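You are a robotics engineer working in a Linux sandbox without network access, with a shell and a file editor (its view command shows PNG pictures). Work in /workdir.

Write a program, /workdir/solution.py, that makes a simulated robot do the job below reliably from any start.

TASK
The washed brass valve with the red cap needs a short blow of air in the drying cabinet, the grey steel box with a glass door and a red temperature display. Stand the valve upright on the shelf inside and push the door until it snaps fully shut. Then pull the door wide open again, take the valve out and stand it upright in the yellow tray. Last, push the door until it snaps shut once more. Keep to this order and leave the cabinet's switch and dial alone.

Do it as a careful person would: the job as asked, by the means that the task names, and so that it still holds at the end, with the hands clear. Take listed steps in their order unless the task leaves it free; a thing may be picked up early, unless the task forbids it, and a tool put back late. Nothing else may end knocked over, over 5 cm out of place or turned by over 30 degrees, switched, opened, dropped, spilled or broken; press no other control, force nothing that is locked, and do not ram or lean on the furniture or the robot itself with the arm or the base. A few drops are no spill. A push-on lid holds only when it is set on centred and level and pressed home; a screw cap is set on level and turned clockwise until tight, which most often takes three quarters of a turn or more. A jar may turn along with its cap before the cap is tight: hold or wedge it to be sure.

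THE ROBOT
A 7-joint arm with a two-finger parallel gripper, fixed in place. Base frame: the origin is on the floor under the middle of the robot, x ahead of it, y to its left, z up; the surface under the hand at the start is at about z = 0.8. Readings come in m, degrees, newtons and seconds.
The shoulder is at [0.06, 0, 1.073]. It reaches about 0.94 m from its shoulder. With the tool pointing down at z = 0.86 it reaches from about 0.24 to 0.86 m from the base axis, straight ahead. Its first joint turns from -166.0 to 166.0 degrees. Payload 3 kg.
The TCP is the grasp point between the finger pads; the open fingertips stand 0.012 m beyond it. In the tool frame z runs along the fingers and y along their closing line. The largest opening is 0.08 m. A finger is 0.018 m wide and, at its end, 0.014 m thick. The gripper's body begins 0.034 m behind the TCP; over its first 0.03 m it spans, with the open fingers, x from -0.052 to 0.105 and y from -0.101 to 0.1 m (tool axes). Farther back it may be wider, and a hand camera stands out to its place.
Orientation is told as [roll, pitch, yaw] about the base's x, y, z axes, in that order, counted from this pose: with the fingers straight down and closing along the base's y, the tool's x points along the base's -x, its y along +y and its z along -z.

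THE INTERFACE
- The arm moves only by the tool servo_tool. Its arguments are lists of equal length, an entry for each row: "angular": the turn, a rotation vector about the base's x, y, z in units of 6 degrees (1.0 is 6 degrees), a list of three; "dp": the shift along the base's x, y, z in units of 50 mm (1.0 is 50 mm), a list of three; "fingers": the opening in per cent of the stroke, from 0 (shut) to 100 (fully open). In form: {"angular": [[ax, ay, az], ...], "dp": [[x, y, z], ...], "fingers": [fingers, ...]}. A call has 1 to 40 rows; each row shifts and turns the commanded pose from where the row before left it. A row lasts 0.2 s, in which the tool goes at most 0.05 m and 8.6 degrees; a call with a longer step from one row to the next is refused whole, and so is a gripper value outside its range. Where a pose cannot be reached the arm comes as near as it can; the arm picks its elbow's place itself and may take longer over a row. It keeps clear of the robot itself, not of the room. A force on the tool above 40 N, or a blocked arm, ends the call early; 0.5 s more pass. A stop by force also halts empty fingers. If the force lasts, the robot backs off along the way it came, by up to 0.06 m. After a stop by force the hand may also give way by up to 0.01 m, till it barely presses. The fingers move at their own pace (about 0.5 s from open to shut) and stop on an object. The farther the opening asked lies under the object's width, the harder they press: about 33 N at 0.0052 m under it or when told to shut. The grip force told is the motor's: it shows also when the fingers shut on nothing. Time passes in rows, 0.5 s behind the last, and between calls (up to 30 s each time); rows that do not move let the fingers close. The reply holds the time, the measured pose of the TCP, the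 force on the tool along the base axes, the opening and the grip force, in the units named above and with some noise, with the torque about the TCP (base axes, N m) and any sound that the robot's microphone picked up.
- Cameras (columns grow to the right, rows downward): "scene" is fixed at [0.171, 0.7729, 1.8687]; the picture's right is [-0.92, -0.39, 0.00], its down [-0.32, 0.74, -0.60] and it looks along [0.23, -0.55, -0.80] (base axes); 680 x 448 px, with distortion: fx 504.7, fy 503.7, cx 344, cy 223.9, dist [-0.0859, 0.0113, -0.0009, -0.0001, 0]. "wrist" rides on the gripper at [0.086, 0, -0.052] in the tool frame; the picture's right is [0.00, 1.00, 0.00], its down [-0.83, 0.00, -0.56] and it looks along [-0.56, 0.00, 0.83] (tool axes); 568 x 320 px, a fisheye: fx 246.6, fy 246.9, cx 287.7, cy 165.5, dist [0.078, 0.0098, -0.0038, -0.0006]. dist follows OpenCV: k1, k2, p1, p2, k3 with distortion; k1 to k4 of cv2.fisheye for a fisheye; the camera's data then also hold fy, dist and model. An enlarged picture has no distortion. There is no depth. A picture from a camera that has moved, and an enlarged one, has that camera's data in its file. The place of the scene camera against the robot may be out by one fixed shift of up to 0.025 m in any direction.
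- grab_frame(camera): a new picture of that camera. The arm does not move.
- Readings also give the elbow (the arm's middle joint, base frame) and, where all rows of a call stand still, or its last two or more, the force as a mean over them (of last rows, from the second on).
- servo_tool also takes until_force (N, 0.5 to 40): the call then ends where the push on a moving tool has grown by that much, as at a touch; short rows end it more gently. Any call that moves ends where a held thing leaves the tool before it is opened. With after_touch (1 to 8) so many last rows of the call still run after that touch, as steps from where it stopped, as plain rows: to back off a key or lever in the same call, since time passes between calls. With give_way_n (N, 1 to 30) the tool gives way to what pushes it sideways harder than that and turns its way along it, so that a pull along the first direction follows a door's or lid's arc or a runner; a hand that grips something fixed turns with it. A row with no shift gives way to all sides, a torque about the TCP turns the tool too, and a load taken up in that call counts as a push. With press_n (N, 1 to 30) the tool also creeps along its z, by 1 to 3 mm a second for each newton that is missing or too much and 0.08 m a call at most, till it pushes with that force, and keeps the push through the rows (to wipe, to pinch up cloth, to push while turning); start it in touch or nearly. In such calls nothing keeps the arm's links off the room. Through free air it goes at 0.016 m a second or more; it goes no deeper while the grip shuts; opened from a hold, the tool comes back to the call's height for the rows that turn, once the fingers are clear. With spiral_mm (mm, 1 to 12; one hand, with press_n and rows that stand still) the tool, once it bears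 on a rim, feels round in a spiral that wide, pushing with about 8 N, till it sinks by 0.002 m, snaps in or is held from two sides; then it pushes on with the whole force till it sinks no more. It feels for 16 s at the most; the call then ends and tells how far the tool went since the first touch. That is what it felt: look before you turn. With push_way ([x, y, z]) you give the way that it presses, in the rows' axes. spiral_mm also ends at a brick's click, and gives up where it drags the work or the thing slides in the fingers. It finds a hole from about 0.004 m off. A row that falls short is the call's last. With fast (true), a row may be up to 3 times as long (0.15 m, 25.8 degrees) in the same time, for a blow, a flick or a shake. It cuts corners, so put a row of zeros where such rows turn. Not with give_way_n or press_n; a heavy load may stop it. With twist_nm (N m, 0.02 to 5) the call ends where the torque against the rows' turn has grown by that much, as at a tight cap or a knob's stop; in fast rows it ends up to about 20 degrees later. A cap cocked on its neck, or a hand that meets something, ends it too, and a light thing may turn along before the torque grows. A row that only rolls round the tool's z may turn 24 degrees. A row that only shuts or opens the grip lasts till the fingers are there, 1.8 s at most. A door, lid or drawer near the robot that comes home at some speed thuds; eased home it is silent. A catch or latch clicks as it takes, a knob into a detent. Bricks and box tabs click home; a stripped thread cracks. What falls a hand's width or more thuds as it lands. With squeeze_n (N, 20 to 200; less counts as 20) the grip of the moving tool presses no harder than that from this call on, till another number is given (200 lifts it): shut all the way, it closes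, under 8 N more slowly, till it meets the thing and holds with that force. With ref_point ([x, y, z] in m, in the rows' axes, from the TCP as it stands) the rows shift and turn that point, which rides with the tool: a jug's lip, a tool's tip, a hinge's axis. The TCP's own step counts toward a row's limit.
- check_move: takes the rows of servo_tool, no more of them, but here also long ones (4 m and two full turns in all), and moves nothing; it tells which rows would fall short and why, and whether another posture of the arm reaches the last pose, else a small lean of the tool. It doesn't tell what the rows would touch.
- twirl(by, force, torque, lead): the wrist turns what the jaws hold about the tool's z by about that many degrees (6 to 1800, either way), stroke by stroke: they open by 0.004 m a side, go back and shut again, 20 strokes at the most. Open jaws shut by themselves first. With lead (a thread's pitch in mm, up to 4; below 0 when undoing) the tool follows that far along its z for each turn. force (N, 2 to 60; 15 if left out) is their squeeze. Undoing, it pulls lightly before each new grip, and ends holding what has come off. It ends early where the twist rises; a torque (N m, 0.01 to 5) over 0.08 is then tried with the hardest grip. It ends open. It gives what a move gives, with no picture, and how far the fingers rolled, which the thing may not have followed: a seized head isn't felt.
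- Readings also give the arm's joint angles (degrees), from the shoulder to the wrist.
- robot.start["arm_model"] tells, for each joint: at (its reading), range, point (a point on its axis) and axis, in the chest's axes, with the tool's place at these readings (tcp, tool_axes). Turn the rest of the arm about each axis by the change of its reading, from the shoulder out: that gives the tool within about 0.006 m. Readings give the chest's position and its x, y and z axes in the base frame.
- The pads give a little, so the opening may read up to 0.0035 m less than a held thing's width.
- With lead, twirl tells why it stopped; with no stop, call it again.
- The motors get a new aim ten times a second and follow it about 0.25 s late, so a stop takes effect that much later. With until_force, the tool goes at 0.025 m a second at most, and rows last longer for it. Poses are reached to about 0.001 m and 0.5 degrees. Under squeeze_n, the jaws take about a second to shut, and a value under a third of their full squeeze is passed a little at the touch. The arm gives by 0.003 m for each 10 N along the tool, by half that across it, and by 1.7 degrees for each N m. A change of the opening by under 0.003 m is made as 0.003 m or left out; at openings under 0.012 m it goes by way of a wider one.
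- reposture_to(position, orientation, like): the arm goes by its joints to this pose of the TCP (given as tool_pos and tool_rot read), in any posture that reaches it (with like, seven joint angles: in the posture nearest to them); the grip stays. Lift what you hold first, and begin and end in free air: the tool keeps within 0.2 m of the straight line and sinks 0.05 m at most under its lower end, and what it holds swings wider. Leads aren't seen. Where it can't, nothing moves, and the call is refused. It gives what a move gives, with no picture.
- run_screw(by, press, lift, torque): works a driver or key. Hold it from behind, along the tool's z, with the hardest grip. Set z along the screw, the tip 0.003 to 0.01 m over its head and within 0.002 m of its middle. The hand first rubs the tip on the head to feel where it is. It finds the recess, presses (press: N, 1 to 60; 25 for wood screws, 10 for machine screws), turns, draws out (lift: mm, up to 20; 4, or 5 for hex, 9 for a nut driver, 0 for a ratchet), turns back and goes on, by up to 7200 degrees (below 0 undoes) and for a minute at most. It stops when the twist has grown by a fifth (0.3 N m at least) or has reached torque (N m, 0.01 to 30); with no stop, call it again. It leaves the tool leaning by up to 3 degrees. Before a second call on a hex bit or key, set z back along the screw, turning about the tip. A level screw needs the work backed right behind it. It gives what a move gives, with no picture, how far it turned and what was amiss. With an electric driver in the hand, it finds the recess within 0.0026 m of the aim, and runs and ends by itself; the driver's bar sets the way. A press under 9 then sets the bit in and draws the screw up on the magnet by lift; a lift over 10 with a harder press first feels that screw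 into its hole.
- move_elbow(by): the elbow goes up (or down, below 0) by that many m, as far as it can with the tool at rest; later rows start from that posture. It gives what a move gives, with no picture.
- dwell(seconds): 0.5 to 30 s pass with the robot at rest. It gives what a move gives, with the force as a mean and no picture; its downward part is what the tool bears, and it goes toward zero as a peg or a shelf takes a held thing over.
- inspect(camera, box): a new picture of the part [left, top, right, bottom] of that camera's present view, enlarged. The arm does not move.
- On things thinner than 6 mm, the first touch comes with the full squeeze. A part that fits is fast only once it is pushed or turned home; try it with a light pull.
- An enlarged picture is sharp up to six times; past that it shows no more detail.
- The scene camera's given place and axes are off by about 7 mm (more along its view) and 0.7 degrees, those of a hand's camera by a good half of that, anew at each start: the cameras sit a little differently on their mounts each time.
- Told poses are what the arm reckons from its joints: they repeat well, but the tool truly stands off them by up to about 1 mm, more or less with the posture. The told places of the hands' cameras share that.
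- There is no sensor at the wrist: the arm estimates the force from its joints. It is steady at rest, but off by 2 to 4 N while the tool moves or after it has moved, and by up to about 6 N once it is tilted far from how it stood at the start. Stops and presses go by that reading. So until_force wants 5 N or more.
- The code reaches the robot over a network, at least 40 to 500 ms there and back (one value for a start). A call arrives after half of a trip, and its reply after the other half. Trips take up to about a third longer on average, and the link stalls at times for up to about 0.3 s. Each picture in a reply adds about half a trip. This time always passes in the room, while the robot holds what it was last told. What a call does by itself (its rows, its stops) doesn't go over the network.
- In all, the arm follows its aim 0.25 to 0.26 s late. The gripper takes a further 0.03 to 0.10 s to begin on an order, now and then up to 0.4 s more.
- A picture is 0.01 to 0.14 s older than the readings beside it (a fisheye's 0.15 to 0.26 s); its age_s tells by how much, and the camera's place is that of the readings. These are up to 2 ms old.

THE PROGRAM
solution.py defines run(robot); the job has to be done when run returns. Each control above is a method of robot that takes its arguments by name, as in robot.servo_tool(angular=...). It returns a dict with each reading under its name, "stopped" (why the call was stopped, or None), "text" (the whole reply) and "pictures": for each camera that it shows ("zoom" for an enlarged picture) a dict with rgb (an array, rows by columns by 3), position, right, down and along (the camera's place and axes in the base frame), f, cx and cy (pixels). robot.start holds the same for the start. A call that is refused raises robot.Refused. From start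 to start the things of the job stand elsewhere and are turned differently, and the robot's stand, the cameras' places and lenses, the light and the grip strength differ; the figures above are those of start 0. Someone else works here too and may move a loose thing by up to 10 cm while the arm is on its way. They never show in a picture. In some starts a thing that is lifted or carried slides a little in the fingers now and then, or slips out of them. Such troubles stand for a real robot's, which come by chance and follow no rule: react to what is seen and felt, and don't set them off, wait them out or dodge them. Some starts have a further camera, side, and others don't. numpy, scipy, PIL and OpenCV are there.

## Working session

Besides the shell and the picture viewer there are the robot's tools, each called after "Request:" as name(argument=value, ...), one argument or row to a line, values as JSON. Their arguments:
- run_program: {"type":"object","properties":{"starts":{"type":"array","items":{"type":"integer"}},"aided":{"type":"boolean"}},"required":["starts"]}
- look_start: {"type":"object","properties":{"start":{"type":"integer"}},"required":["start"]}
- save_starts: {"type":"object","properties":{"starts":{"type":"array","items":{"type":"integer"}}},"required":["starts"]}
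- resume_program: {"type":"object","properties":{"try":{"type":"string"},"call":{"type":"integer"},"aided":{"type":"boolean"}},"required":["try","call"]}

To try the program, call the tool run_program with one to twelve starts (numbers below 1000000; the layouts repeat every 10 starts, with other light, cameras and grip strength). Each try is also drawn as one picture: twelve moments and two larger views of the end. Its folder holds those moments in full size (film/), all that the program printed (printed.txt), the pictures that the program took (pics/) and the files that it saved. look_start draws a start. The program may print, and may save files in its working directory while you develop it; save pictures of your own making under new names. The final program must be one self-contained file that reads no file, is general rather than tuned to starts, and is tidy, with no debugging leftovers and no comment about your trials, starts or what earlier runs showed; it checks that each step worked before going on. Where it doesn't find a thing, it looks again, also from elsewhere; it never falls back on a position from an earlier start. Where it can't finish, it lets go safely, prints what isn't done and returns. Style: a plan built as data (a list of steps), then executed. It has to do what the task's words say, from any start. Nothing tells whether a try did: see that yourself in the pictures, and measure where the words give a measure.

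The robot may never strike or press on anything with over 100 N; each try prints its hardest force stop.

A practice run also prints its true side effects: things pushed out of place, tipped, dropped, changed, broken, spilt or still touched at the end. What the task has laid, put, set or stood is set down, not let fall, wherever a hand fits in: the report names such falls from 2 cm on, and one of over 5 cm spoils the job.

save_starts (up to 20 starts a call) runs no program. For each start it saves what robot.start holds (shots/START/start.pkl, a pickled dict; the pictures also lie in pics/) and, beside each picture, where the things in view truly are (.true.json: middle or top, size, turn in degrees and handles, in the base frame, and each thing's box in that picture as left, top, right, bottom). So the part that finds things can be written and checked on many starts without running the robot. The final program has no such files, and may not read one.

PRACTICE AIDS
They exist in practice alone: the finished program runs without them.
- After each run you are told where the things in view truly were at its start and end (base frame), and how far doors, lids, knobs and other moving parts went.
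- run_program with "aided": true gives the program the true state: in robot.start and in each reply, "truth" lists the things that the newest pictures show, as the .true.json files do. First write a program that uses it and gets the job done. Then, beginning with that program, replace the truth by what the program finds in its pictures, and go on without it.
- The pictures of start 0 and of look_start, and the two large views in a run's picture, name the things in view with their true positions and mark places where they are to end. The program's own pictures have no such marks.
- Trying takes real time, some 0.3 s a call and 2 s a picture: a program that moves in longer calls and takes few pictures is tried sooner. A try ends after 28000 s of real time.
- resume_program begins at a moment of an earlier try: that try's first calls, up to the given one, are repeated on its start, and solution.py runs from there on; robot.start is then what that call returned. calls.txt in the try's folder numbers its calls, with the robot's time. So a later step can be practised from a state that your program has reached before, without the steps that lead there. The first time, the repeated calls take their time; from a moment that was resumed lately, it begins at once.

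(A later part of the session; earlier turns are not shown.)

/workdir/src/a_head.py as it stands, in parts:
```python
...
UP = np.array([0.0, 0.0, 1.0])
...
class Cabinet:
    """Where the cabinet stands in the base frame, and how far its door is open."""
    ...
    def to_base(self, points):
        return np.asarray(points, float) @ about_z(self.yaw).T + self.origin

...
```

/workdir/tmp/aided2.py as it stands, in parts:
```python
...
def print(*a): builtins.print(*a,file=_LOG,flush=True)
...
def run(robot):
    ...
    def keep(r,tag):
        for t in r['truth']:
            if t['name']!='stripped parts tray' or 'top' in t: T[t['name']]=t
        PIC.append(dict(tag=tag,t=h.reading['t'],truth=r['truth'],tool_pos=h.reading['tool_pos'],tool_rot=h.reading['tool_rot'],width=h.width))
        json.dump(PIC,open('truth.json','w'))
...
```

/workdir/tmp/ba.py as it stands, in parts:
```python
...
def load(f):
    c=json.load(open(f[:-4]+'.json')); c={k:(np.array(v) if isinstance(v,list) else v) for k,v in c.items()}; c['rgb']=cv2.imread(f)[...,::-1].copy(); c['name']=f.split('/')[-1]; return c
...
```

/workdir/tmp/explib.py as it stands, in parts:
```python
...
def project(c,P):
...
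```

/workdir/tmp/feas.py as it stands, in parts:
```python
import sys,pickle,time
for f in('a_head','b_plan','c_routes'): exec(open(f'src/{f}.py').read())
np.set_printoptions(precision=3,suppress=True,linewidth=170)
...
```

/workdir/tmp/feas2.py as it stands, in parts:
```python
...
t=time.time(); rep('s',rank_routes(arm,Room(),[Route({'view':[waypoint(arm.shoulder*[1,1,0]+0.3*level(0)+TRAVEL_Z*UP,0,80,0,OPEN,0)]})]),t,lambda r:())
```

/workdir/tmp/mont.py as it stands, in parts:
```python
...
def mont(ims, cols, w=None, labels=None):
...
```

```bash
cd /workdir; for s in 110 101 103 105 109; do echo == $s; tail -14 runs/007_start$s/log.txt | grep -v "joints-pred" | sed -E 's/\[(-?[0-9.]+, ){6}-?[0-9.]+\]//' | cut -c1-290; done; echo; tail -12 runs/007_start102/log.txt | cut -c1-250
```

```text
== 110
('ready',)
  t 166.9 [0.6241, 0.479, 0.9852] [0.4, 62.9, -122.7] F [-1.5, -1.7, 1.8] w 0.0796 0.0  [([0.653, 0.526, 0.931], 0)] 
   truth ready [([0.653, 0.526, 0.931], 0, None, -50.0), ([0.307, 0.475, 0.98], None, 101.1, None), ([0.909, -0.004, 0.804], None, None, -22.0)]
('grip',)
  t 168.8 [0.6528, 0.5243, 0.9589] [0.2, 62.9, -122.9] F [-0.8, -2.2, 2.2] w 0.0796 0.0  [([0.653, 0.526, 0.931], 0)] 
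  t 170.4 [0.6524, 0.5246, 0.9589] [0.3, 62.9, -122.8] F [-0.5, -0.6, 1.7] w 0.0295 30.2  [([0.653, 0.526, 0.931], 0)] 
   truth held [([0.653, 0.526, 0.931], 0, None, -50.0), ([0.307, 0.475, 0.98], None, 101.1, None), ([0.909, -0.004, 0.804], None, None, -22.0)]
('lift',)
  t 171.6 [0.6533, 0.5242, 0.9787] [0.2, 63.0, -122.9] F [-1.4, -1.4, 1.7] w 0.0306 0.2  [([0.662, 0.531, 0.935], 24)] 
('clear',)
  t 172.2 [0.6495, 0.5193, 0.9792] [0.2, 63.1, -122.9] F [-0.9, -1.2, 0.5] w 0.0 23.4  [([0.713, 0.54, 0.903], 90)] ['stopped in row 1: the held thing left the tool; the commanded pose is now the measured one']
== 101
('grip',)
  t 37.1 [0.5076, -0.0645, 0.8716] [-1.3, 75.1, 95.1] F [-1.1, -0.1, 0.0] w 0.08 0.1  [([0.507, -0.067, 0.845], 0)] 
  t 38.8 [0.5073, -0.0649, 0.8716] [-1.2, 75.0, 95.2] F [-1.2, -0.1, -0.5] w 0.0296 33.0  [([0.508, -0.067, 0.845], 0)] 
   truth held [([0.508, -0.067, 0.845], 0, None, -131.0), ([0.684, 0.115, 0.98], None, 100.0, None), ([0.289, -0.39, 0.804], None, None, -135.0), ([0.289, -0.39, 0.812], 0, None, -135.0)]
('lift',)
  t 40.0 [0.5072, -0.0649, 0.8916] [-1.2, 75.0, 95.2] F [-0.6, -0.9, -4.9] w 0.0296 32.8  [([0.507, -0.067, 0.865], 0)] 
('clear',)
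  t 41.3 [0.5076, -0.0649, 0.967] [-1.4, 75.0, 94.9] F [-0.6, -1.6, -1.7] w 0.0302 0.0  [([0.51, -0.08, 0.881], 53)] 
   truth clear [([0.508, -0.114, 0.85], 54, None, -33.0), ([0.684, 0.115, 0.98], None, 100.0, None), ([0.289, -0.39, 0.804], None, None, -135.0), ([0.289, -0.39, 0.812], 0, None, -135.0)]
('near',)
  t 42.3 [0.5123, -0.0675, 0.9659] [-1.3, 75.1, 96.3] F [-0.7, -1.4, -0.6] w 0.0 25.1  [([0.488, -0.16, 0.817], 91)] ['stopped in row 1: the held thing left the tool; the commanded pose is now the measured one']
== 103
('grip',)
  t 41.7 [0.5224, -0.1115, 0.8721] [-0.4, 74.9, 91.0] F [2.1, 0.1, -2.5] w 0.08 0.0  [([0.523, -0.112, 0.845], 0)] 
  t 43.4 [0.5226, -0.1115, 0.872] [0.1, 74.9, 91.5] F [2.1, -0.1, -2.9] w 0.0294 32.2  [([0.523, -0.112, 0.845], 0)] 
   truth held [([0.523, -0.112, 0.845], 0, None, -80.0), ([0.755, 0.044, 0.98], None, 100.0, None), ([0.284, -0.461, 0.804], None, None, 48.0), ([0.284, -0.461, 0.812], 0, None, 48.0)]
('lift',)
  t 44.8 [0.5222, -0.1114, 0.8913] [-0.1, 74.8, 91.3] F [1.7, -1.2, -7.6] w 0.0294 31.4  [([0.523, -0.112, 0.864], 0)] 
('clear',)
  t 46.1 [0.5227, -0.1111, 0.9656] [-0.1, 74.8, 91.2] F [0.6, 1.2, -8.6] w 0.0294 32.3  [([0.523, -0.112, 0.939], 0)] 
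   truth clear [([0.523, -0.111, 0.939], 0, None, -80.0), ([0.755, 0.044, 0.98], None, 100.0, None), ([0.284, -0.461, 0.804], None, None, 48.0)]
('near',)
  t 49.1 [0.7002, -0.1924, 0.9802] [-1.3, 75.0, 134.0] F [2.3, -0.3, -0.5] w 0.0 25.6  [([0.736, -0.213, 0.845], 43)] ['heard: thud', 'stopped in row 8: the held thing left the tool; the commanded pose is now the measured one']
== 105
('grip',)
  t 163.0 [0.668, 0.2625, 0.9581] [0.9, 63.0, -179.2] F [1.3, -1.6, 2.9] w 0.0801 0.1  [([0.67, 0.263, 0.931], 0)] 
  t 164.6 [0.6681, 0.2626, 0.9583] [0.5, 62.6, -179.5] F [1.4, -0.8, 3.1] w 0.0294 40.1  [([0.67, 0.262, 0.931], 0)] 
   truth held [([0.67, 0.262, 0.931], 0, None, -171.0), ([0.403, 0.468, 0.98], None, 101.0, None), ([0.495, -0.398, 0.804], None, None, -55.0)]
('lift',)
  t 165.9 [0.6684, 0.2631, 0.9781] [0.5, 62.5, -179.6] F [1.2, -1.0, -1.1] w 0.0294 39.8  [([0.671, 0.263, 0.951], 0)] 
('clear',)
  t 167.7 [0.5302, 0.2628, 0.9785] [0.6, 62.6, -179.5] F [1.5, -0.9, -1.1] w 0.0294 40.1  [([0.532, 0.263, 0.951], 0)] 
   truth clear [([0.533, 0.262, 0.951], 0, None, -171.0), ([0.403, 0.468, 0.98], None, 101.0, None), ([0.495, -0.398, 0.804], None, None, -55.0)]
('near',)
  t 171.2 [0.5133, -0.058, 0.9734] [0.6, 62.7, 146.7] F [2.0, -0.5, 1.6] w 0.0 28.6  [([0.435, -0.047, 0.817], 90)] ['stopped in row 14: the held thing left the tool; the commanded pose is now the measured one']
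== 109
('grip',)
  t 167.1 [0.6822, 0.2591, 0.9583] [1.0, 62.9, -179.1] F [0.2, 1.2, -1.0] w 0.0799 0.0  [([0.684, 0.26, 0.931], 0)] 
  t 168.9 [0.6822, 0.2595, 0.9583] [0.8, 62.8, -179.3] F [1.4, 2.3, -0.4] w 0.0288 38.0  [([0.684, 0.259, 0.931], 0)] 
   truth held [([0.684, 0.259, 0.931], 0, None, -120.0), ([0.403, 0.469, 0.98], None, 101.2, None), ([0.494, -0.302, 0.804], None, None, -111.0)]
('lift',)
  t 170.2 [0.6828, 0.2595, 0.9776] [1.0, 62.8, -179.1] F [0.7, 0.0, -4.5] w 0.0288 38.0  [([0.685, 0.259, 0.95], 0)] 
('clear',)
  t 172.3 [0.5302, 0.2596, 0.9785] [1.0, 62.9, -179.1] F [1.5, 0.1, -3.0] w 0.0288 38.1  [([0.532, 0.259, 0.951], 0)] 
   truth clear [([0.532, 0.259, 0.951], 0, None, -120.0), ([0.403, 0.469, 0.98], None, 101.2, None), ([0.494, -0.302, 0.804], None, None, -111.0)]
('near',)
  t 174.8 [0.5155, 0.052, 0.9748] [0.4, 62.9, 158.1] F [1.1, 0.6, -0.3] w 0.0 29.0  [([0.527, 0.018, 0.817], 90)] ['stopped in row 9: the held thing left the tool; the commanded pose is now the measured one']

stopped in row 9: the force on the tool changed by as much as was asked; the commanded pose now lies on the row's line, as far along as the tool got [0.692  0.0548 0.8759]
  t 230.4 [0.6927, 0.056, 0.8752] [0.0, 63.0, 154.8] F [0.1, -1.2, 1.4] w 0.08 0.0 [11.1, 26.2, -1.5, 121.8, -126.7, 39.0, -28.0] [([0.694, 0.056, 0.849], 0)] 
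('back',)
  t 232.8 [0.6433, 0.0767, 0.9828] [0.0, 62.9, 154.9] F [0.1, -2.2, 1.4] w 0.08 0.0 [13.1, 6.7, -1.0, 133.3, -114.9, 36.4, -40.9] [([0.694, 0.056, 0.849], 0)] 
   joints-pred [-0.1 -0.   0.   0.1 -0.1 -0.  -0. ] pos err [-0.0003 -0.0008 -0.0003]
   truth placed [([0.694, 0.056, 0.849], 0, None, -171.0), ([0.236, 0.546, 0.98], None, 101.1, None), ([0.82, 0.033, 0.804], None, None, 150.0), ([0.82, 0.033, 0.812], 0, None, 150.0)]
  t 235.5 [0.6433, 0.0769, 0.9827] [0.0, 63.0, 154.9] F [0.1, -2.0, 1.7] w 0.0 33.9 [13.2, 6.7, -1.0, 133.3, -115.0, 36.4, -40.7] [([0.694, 0.056, 0.849], 0)] 
route 1879 0.7073856617858325 0.017912229627370834 38.956585930052206 [ 86.0147  -9.5328  -0.31   111.2651  -0.0556  78.2705   0.0393] 3 1.6395742893218994
  t 239.8 [0.6662, 0.2501, 1.1497] [-48.4, 13.8, 82.7] F [0.1, -1.8, 0.0] w 0.0 34.3 [29.6, 3.2, -2.3, 114.4, -59.3, 40.2, -21.6] [([0.694, 0.056, 0.849], 0)] 
   like [ 39.5   3.3 -12.5 114.4 -58.7  39.6 -22. ] off [-9.9 -0.1 10.2 -0.  -0.6  0.6  0.4] [-0.0006  0.0003 -0.0002]
  t 243.1 [0.5652, 0.4481, 1.3392] [-6.1, -41.5, 48.7] F [-0.4, -0.1, 0.7] w 0.0 34.4 [35.1, -0.2, 6.7, 95.6, -2.3, 42.7, -3.5] [([0.694, 0.056, 0.849], 0)] 
   like [ 65.8  -0.1 -23.9  95.6  -2.3  42.7  -3.4] off [-30.7  -0.1  30.6   0.    0.   -0.   -0.1] [ 0.0002 -0.0006  0.    ]
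```

```bash
cd /workdir && python3 - <<'E'
import json,glob,numpy as np
for d in sorted(glob.glob('runs/007_*')):
    P=json.load(open(d+'/truth.json')); out=[]
    for p in P:
        if p['tag'] in('held','clear','near','over'):
            v=[t for t in p['truth'] if t['name']=='relief valve']
            if v: out.append('%s %s t%s w%.4f'%(p['tag'][0],((np.array(v[0]['centre'])-p['tool_pos'])*1000).round().astype(int)[2],v[0]['tilt'],p['width']))
    print(d[-3:],' | '.join(out))
E
grep -c MOVED runs/007*/log.txt; grep -h "w 0.029" runs/007_start1{01,03,05,09,10,04,06}/log.txt | awk '{for(i=1;i<=NF;i++) if($i=="w") print $(i+2)}' | tr '\n' ' '
```

```text
101 h -27 t0 w0.0296 | c -117 t54 w0.0302
102 h -28 t0 w0.0291 | c -28 t0 w0.0291 | n -28 t0 w0.0291 | o -28 t0 w0.0291 | h -26 t0 w0.0291 | c -27 t0 w0.0291 | n -26 t0 w0.0291 | o -26 t0 w0.0291
103 h -27 t0 w0.0294 | c -27 t0 w0.0294
104 h -27 t0 w0.0289 | c -27 t0 w0.0289 | n -27 t0 w0.0289 | o -27 t0 w0.0289 | h -26 t0 w0.0289 | c -26 t0 w0.0289 | n -26 t1 w0.0289 | o -26 t0 w0.0289
105 h -27 t0 w0.0297 | c -37 t9 w0.0297 | n -37 t9 w0.0294 | o -36 t9 w0.0294 | h -27 t0 w0.0294 | c -28 t0 w0.0294
106 h -27 t0 w0.0298 | c -27 t0 w0.0298 | n -27 t0 w0.0298 | o -27 t0 w0.0298 | h -26 t0 w0.0298 | c -27 t0 w0.0298 | n -27 t0 w0.0298 | o -26 t0 w0.0298
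107 h -27 t0 w0.0291 | c -27 t0 w0.0291 | n -27 t0 w0.0291 | o -27 t0 w0.0291 | h -28 t0 w0.0288 | c -27 t0 w0.0288 | n -27 t0 w0.0288 | o -27 t0 w0.0288
108 h -27 t0 w0.0300 | c -27 t0 w0.0300 | n -27 t0 w0.0300 | o -27 t0 w0.0300 | h -28 t0 w0.0300 | c -28 t0 w0.0300 | n -27 t0 w0.0300 | o -28 t0 w0.0300
109 h -27 t0 w0.0288 | c -27 t0 w0.0288 | n -27 t0 w0.0288 | o -27 t0 w0.0288 | h -27 t0 w0.0288 | c -28 t0 w0.0288
110 h -26 t0 w0.0295 | c -26 t0 w0.0295 | n -26 t0 w0.0295 | o -27 t0 w0.0295 | h -28 t0 w0.0295
runs/007_start101/log.txt:0
runs/007_start102/log.txt:0
runs/007_start103/log.txt:0
runs/007_start104/log.txt:0
runs/007_start105/log.txt:0
runs/007_start106/log.txt:0
runs/007_start107/log.txt:0
runs/007_start108/log.txt:0
runs/007_start109/log.txt:0
runs/007_start110/log.txt:0
33.0 32.8 32.2 31.4 32.3 40.2 40.3 40.0 40.1 40.5 39.9 40.1 40.1 39.8 40.1 29.7 30.2 30.2 30.3 30.0 30.0 29.6 30.2 31.1 31.1 31.1 31.4 30.7 31.1 31.6 30.8 30.9 31.3 31.2 31.1 31.1 31.4 
```

```bash
cd /workdir && cat > tmp/data.py <<'E'
import json,glob,cv2,numpy as np,os
PIV={0:((.455,.582),45),1:((.794,-.031),-45),2:((.384,.653),45),3:((.865,-.101),-45),4:((.829,.005),-45),5:((.583,.44),0),6:((.455,.582),45),7:((.384,.653),45),8:((.384,.653),45),9:((.583,.44),0)}
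def loadpic(f):
    c=json.load(open(f[:-4]+'.json')); c={k:(np.array(v) if isinstance(v,list) else v) for k,v in c.items()}; c['rgb']=cv2.imread(f)[...,::-1].copy(); c['file']=f; return c
def loadrun(d):
    P=[p for p in json.load(open(d+'/truth.json')) if p['tag']!='start']
    fs=[f for f in sorted(glob.glob(d+'/pics/*.png')) if not os.path.basename(f).startswith('000')]
    fs=fs[len(fs)-len(P):]
    for p,f in zip(P,fs): p['pic']=loadpic(f)
    return P
def thing(p,name,key='centre'):
    for t in p['truth']:
        if t['name']==name and key in t: return t
RUNS=sorted(glob.glob('runs/007_*'))+['runs/006_start100']
def layout(d): return int(d[-1])
E
python3 - <<'E'
import sys; sys.path.insert(0,'/workdir/tmp')
from data import *; from mont import mont
ims=[]
P=loadrun('runs/007_start105')
for p in P:
    if p['tag'] in('held','clear','over') and len(ims)<3: ims.append(p['pic']['rgb'][...,::-1])
for s in (101,103,105,109,110):
    fs=sorted(glob.glob(f'runs/007_start{s}/film/*')); 
    im=cv2.imread(f'runs/007_start{s}/film.png'); ims.append(cv2.resize(im[600:1000,640:1280],(568,355))[17:337])
print(fs)
P=loadrun('runs/007_start104'); 
for p in P:
    if p['tag'] in('ready','placed'): ims.append(cv2.resize(p['pic']['rgb'][20:260,75:501,::-1],(568,320),interpolation=cv2.INTER_CUBIC))
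cv2.imwrite('tmp/a.png',mont(ims,3))
E
```

```text
['runs/007_start110/film/00_0s.png', 'runs/007_start110/film/01_12s.png', 'runs/007_start110/film/02_30s.png', 'runs/007_start110/film/03_41s.png', 'runs/007_start110/film/04_53s.png', 'runs/007_start110/film/05_73s.png', 'runs/007_start110/film/06_90s.png', 'runs/007_start110/film/07_102s.png', 'runs/007_start110/film/08_114s.png', 'runs/007_start110/film/09_127s.png', 'runs/007_start110/film/10_159s.png', 'runs/007_start110/film/11_172s.png']
```

View /workdir/tmp/a.png

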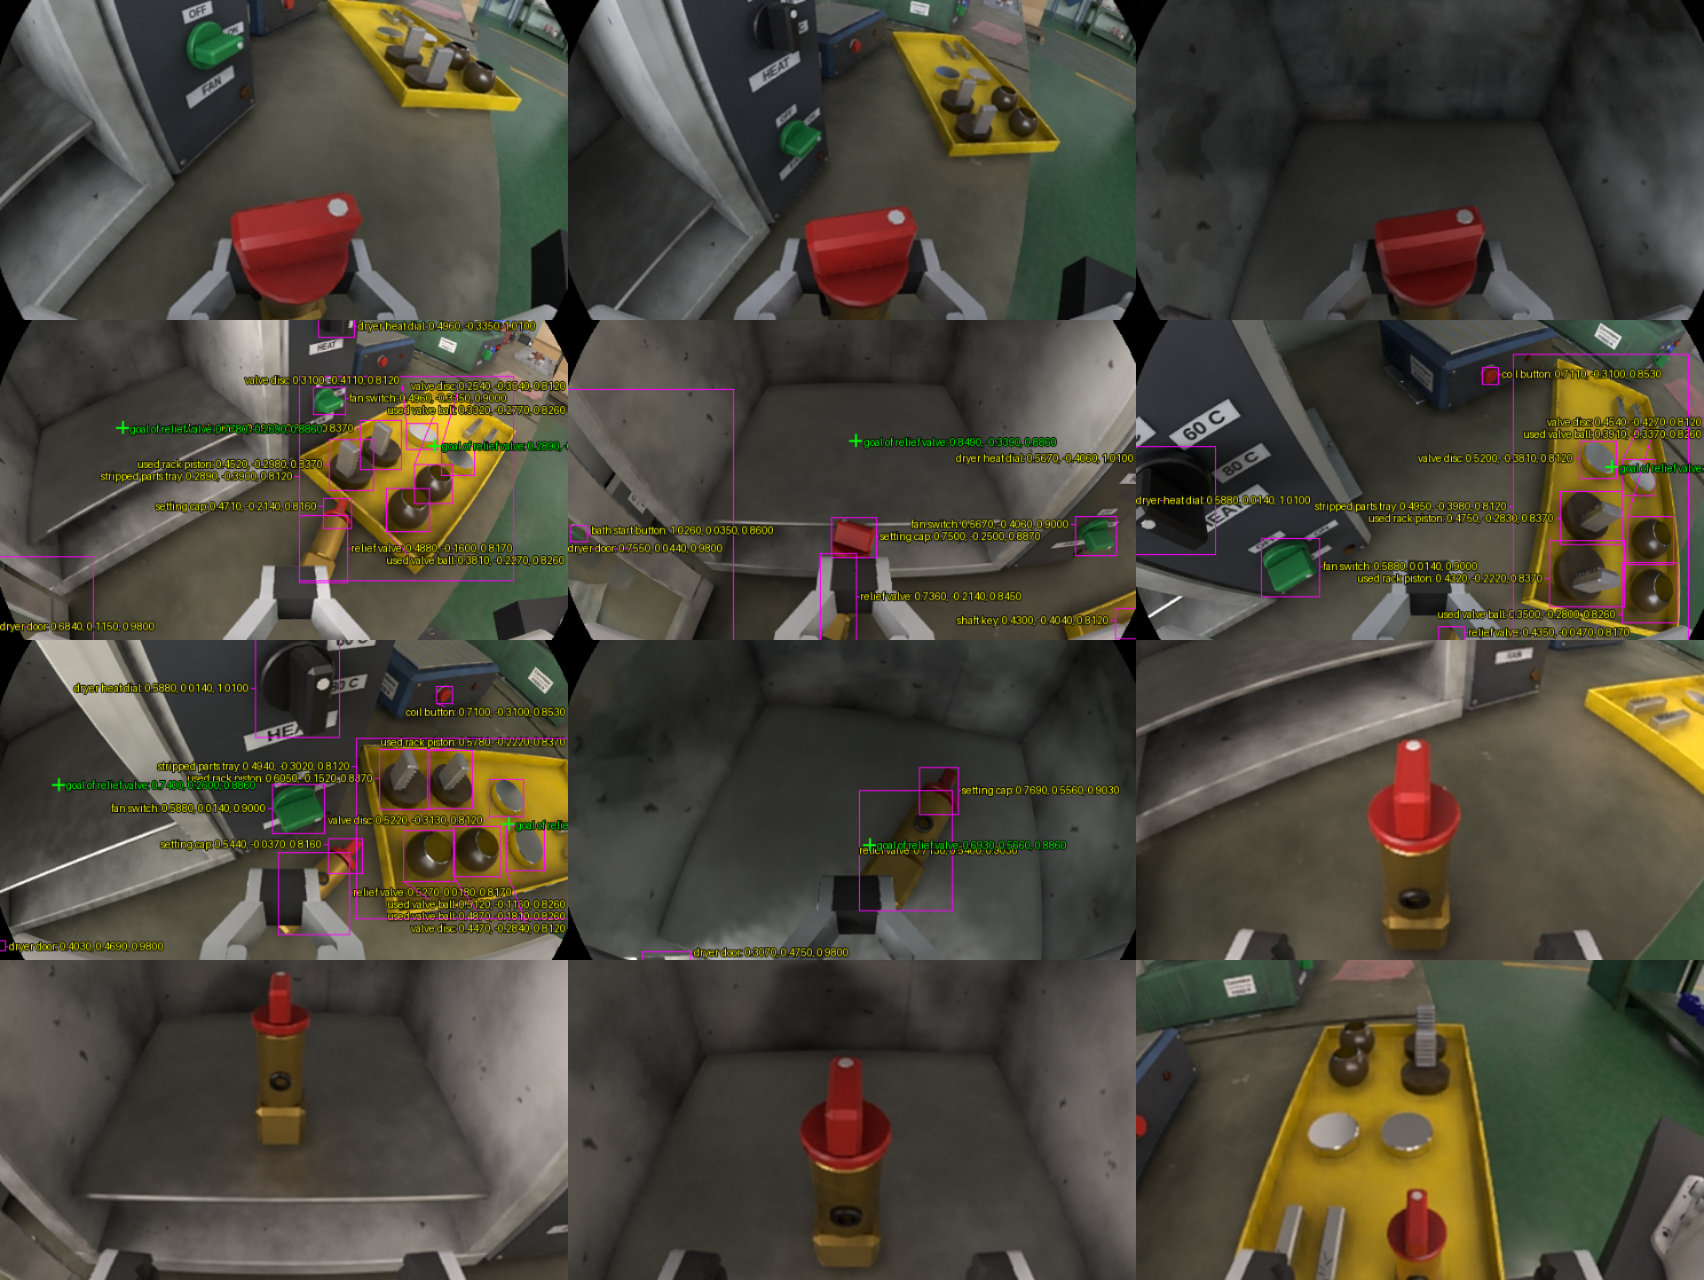

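```bash
cd /workdir && cat > tmp/col.py <<'E'
import sys; sys.path.insert(0,'tmp')
from data import *; from explib import project
for f in('a_head',): exec(open(f'src/{f}.py').read())
np.set_printoptions(precision=2,suppress=True,linewidth=170)
def hsv(p): return cv2.cvtColor(cv2.GaussianBlur(p['rgb'],(0,0),0.7).astype(np.float32)/255,cv2.COLOR_RGB2HSV)
def at(p,H,P):
    uv=project(p,P).round().astype(int); k=(uv[:,0]>0)&(uv[:,0]<H.shape[1])&(uv[:,1]>0)&(uv[:,1]<H.shape[0]*0.72); x=H[uv[k,1],uv[k,0]]; x[:,0]=(x[:,0]+60)%360-60; return x
for d in RUNS:
    o,yaw=PIV[layout(d)]; c=Cabinet(np.array([*o,.8]),yaw); S={}
    for p in loadrun(d):
        H=hsv(p['pic']); v=thing(p,'relief valve'); tag=p['tag']
        add=lambda n,P: S.setdefault(n,[]).append(at(p['pic'],H,P))
        if tag in('view','ready','placed') and v and v['tilt']<2:
            inn='in' if v['centre'][2]>0.9 else ''
            add('cap'+inn,np.array(v['centre'])+np.outer(np.linspace(.048,.058,5),UP)); add('brass'+inn,np.array(v['centre'])+np.outer(np.linspace(-.035,.02,25),UP))
            if inn: add('shelf',c.to_base([[x,y,.086] for x in(.06,.1,.2) for y in(-.08,-.1,-.26,-.28)]))
        if tag=='left':
            add('bench',c.to_base([[x,y,0] for x in(-.03,-.06) for y in np.linspace(-.05,-.35,20)]))
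            t=thing(p,'stripped parts tray','top'); m=(H[...,0]>35)&(H[...,0]<65)&(H[...,1]>.7); S['tray']=[H[m]]
        if tag=='right_zoom':
            add('green',c.to_base([[0.0,-.426+a,.1+b] for a in(-.005,0,.005) for b in(-.003,0,.003)]))
            x=at(p['pic'],H,c.to_base([[0.015,a,b] for a in np.linspace(-.4,-.46,40) for b in np.linspace(.298,.319,10)])); 
    print(d[-3:],' '.join('%s h%s s%s v%s;'%(n,*[np.percentile(np.concatenate(x)[:,k],[10,90]).round(0 if k==0 else 2).tolist() for k in range(3)]) for n,x in sorted(S.items()) if len(np.concatenate(x))).replace(', ','~').replace('.0]',']').replace('.0~','~').replace('[','').replace(']',''))
E
python3 tmp/col.py; python3 - <<'E'
import sys; sys.path.insert(0,'/workdir/tmp')
from data import *; from mont import mont
ims=[]
for d in RUNS[:6]:
    for p in loadrun(d):
        if p['tag'] in('top_zoom','right_zoom'): ims.append(cv2.resize(p['pic']['rgb'][...,::-1],(400,400)))
cv2.imwrite('tmp/a.png',mont(ims,4))
E
```

```text
101 bench h40~47 s0.25~0.3 v0.24~0.29; brass h38~39 s0.7~0.75 v0.29~0.39; cap h3~3 s0.79~0.84 v0.6~0.79; green h136~137 s0.62~0.68 v0.55~0.63; tray h43~46 s0.77~0.92 v0.35~0.8;
102 bench h46~55 s0.21~0.24 v0.17~0.23; brass h2~41 s0.66~0.8 v0.26~0.66; brassin h38~42 s0.62~0.74 v0.27~0.63; cap h3~3 s0.84~0.87 v0.46~0.53; capin h2~4 s0.84~0.92 v0.28~0.46; green h138~139 s0.65~0.7 v0.56~0.62; shelf h40~60 s0.06~0.12 v0.18~0.27; tray h45~48 s0.77~0.89 v0.39~0.67;
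103 bench h34~43 s0.3~0.33 v0.14~0.18; brass h36~37 s0.79~0.84 v0.19~0.24; cap h2~4 s0.87~0.92 v0.31~0.46; green h136~136 s0.68~0.69 v0.41~0.44; tray h42~44 s0.78~0.9 v0.32~0.56;
104 bench h41~48 s0.25~0.28 v0.2~0.25; brass h31~41 s0.42~0.74 v0.1~0.31; brassin h35~40 s0.54~0.75 v0.12~0.42; cap h2~3 s0.68~0.83 v0.53~0.77; capin h2~4 s0.77~0.84 v0.47~0.55; green h137~138 s0.68~0.69 v0.57~0.57; shelf h33~40 s0.12~0.17 v0.21~0.3; tray h44~46 s0.77~0.9 v0.38~0.69;
105 bench h51~69 s0.15~0.19 v0.15~0.19; brass h42~44 s0.71~0.78 v0.16~0.21; brassin h20~43 s0.61~0.72 v0.22~0.38; cap h2~3 s0.84~0.87 v0.32~0.48; capin h2~3 s0.81~0.91 v0.27~0.41; green h141~142 s0.7~0.71 v0.54~0.55; shelf h60~120 s0.02~0.05 v0.13~0.27; tray h47~49 s0.75~0.91 v0.28~0.55;
106 bench h59~77 s0.14~0.2 v0.14~0.17; brass h47~90 s0.11~0.88 v0.03~0.14; brassin h40~46 s0.31~0.76 v0.07~0.29; cap h0~3 s0.7~0.87 v0.25~0.44; capin h1~3 s0.78~0.83 v0.34~0.38; green h141~142 s0.73~0.76 v0.38~0.39; shelf h99~180 s0.02~0.09 v0.12~0.18; tray h48~51 s0.78~0.91 v0.23~0.43;
107 bench h96~132 s0.09~0.16 v0.13~0.17; brass h-2~48 s0.69~0.83 v0.1~0.32; brassin h45~52 s0.55~0.72 v0.16~0.34; cap h-2~3 s0.62~0.89 v0.22~0.34; capin h0~3 s0.81~0.93 v0.17~0.34; green h145~146 s0.61~0.76 v0.38~0.53; shelf h179~203 s0.12~0.19 v0.11~0.2; tray h52~55 s0.74~0.87 v0.28~0.46;
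108 bench h43~67 s0.14~0.2 v0.2~0.25; brass h3~40 s0.62~0.74 v0.31~0.73; brassin h39~43 s0.59~0.71 v0.27~0.45; cap h-1~2 s0.15~0.7 v0.58~0.83; capin h-14~3 s0.03~0.81 v0.48~0.56; green h141~141 s0.69~0.71 v0.58~0.59; shelf h60~141 s0.01~0.06 v0.2~0.35; tray h46~49 s0.75~0.93 v0.28~0.65;
109 bench h47~53 s0.24~0.28 v0.21~0.25; brass h42~49 s0.6~0.77 v0.22~0.86; brassin h39~44 s0.55~0.75 v0.28~0.81; cap h2~5 s0.77~0.86 v0.29~0.47; capin h2~5 s0.79~0.92 v0.27~0.55; green h136~138 s0.68~0.75 v0.4~0.51; shelf h43~60 s0.1~0.14 v0.2~0.29; tray h45~48 s0.77~0.94 v0.27~0.62;
110 bench h48~71 s0.17~0.21 v0.18~0.22; brass h43~50 s0.56~0.85 v0.05~0.2; brassin h38~45 s0.3~0.72 v0.08~0.41; cap h2~4 s0.7~0.85 v0.32~0.42; capin h1~5 s0.74~0.85 v0.28~0.39; green h140~141 s0.71~0.82 v0.36~0.52; shelf h58~100 s0.03~0.12 v0.12~0.24; tray h47~49 s0.76~0.9 v0.26~0.54;
100 bench h40~55 s0.16~0.21 v0.2~0.26; brass h38~42 s0.71~0.78 v0.2~0.23; brassin h38~40 s0.61~0.71 v0.23~0.56; cap h2~3 s0.73~0.87 v0.29~0.35; capin h1~3 s0.72~0.88 v0.3~0.37; green h140~141 s0.61~0.71 v0.5~0.58; shelf h2~60 s0.02~0.08 v0.19~0.27; tray h44~47 s0.75~0.89 v0.32~0.62;
```

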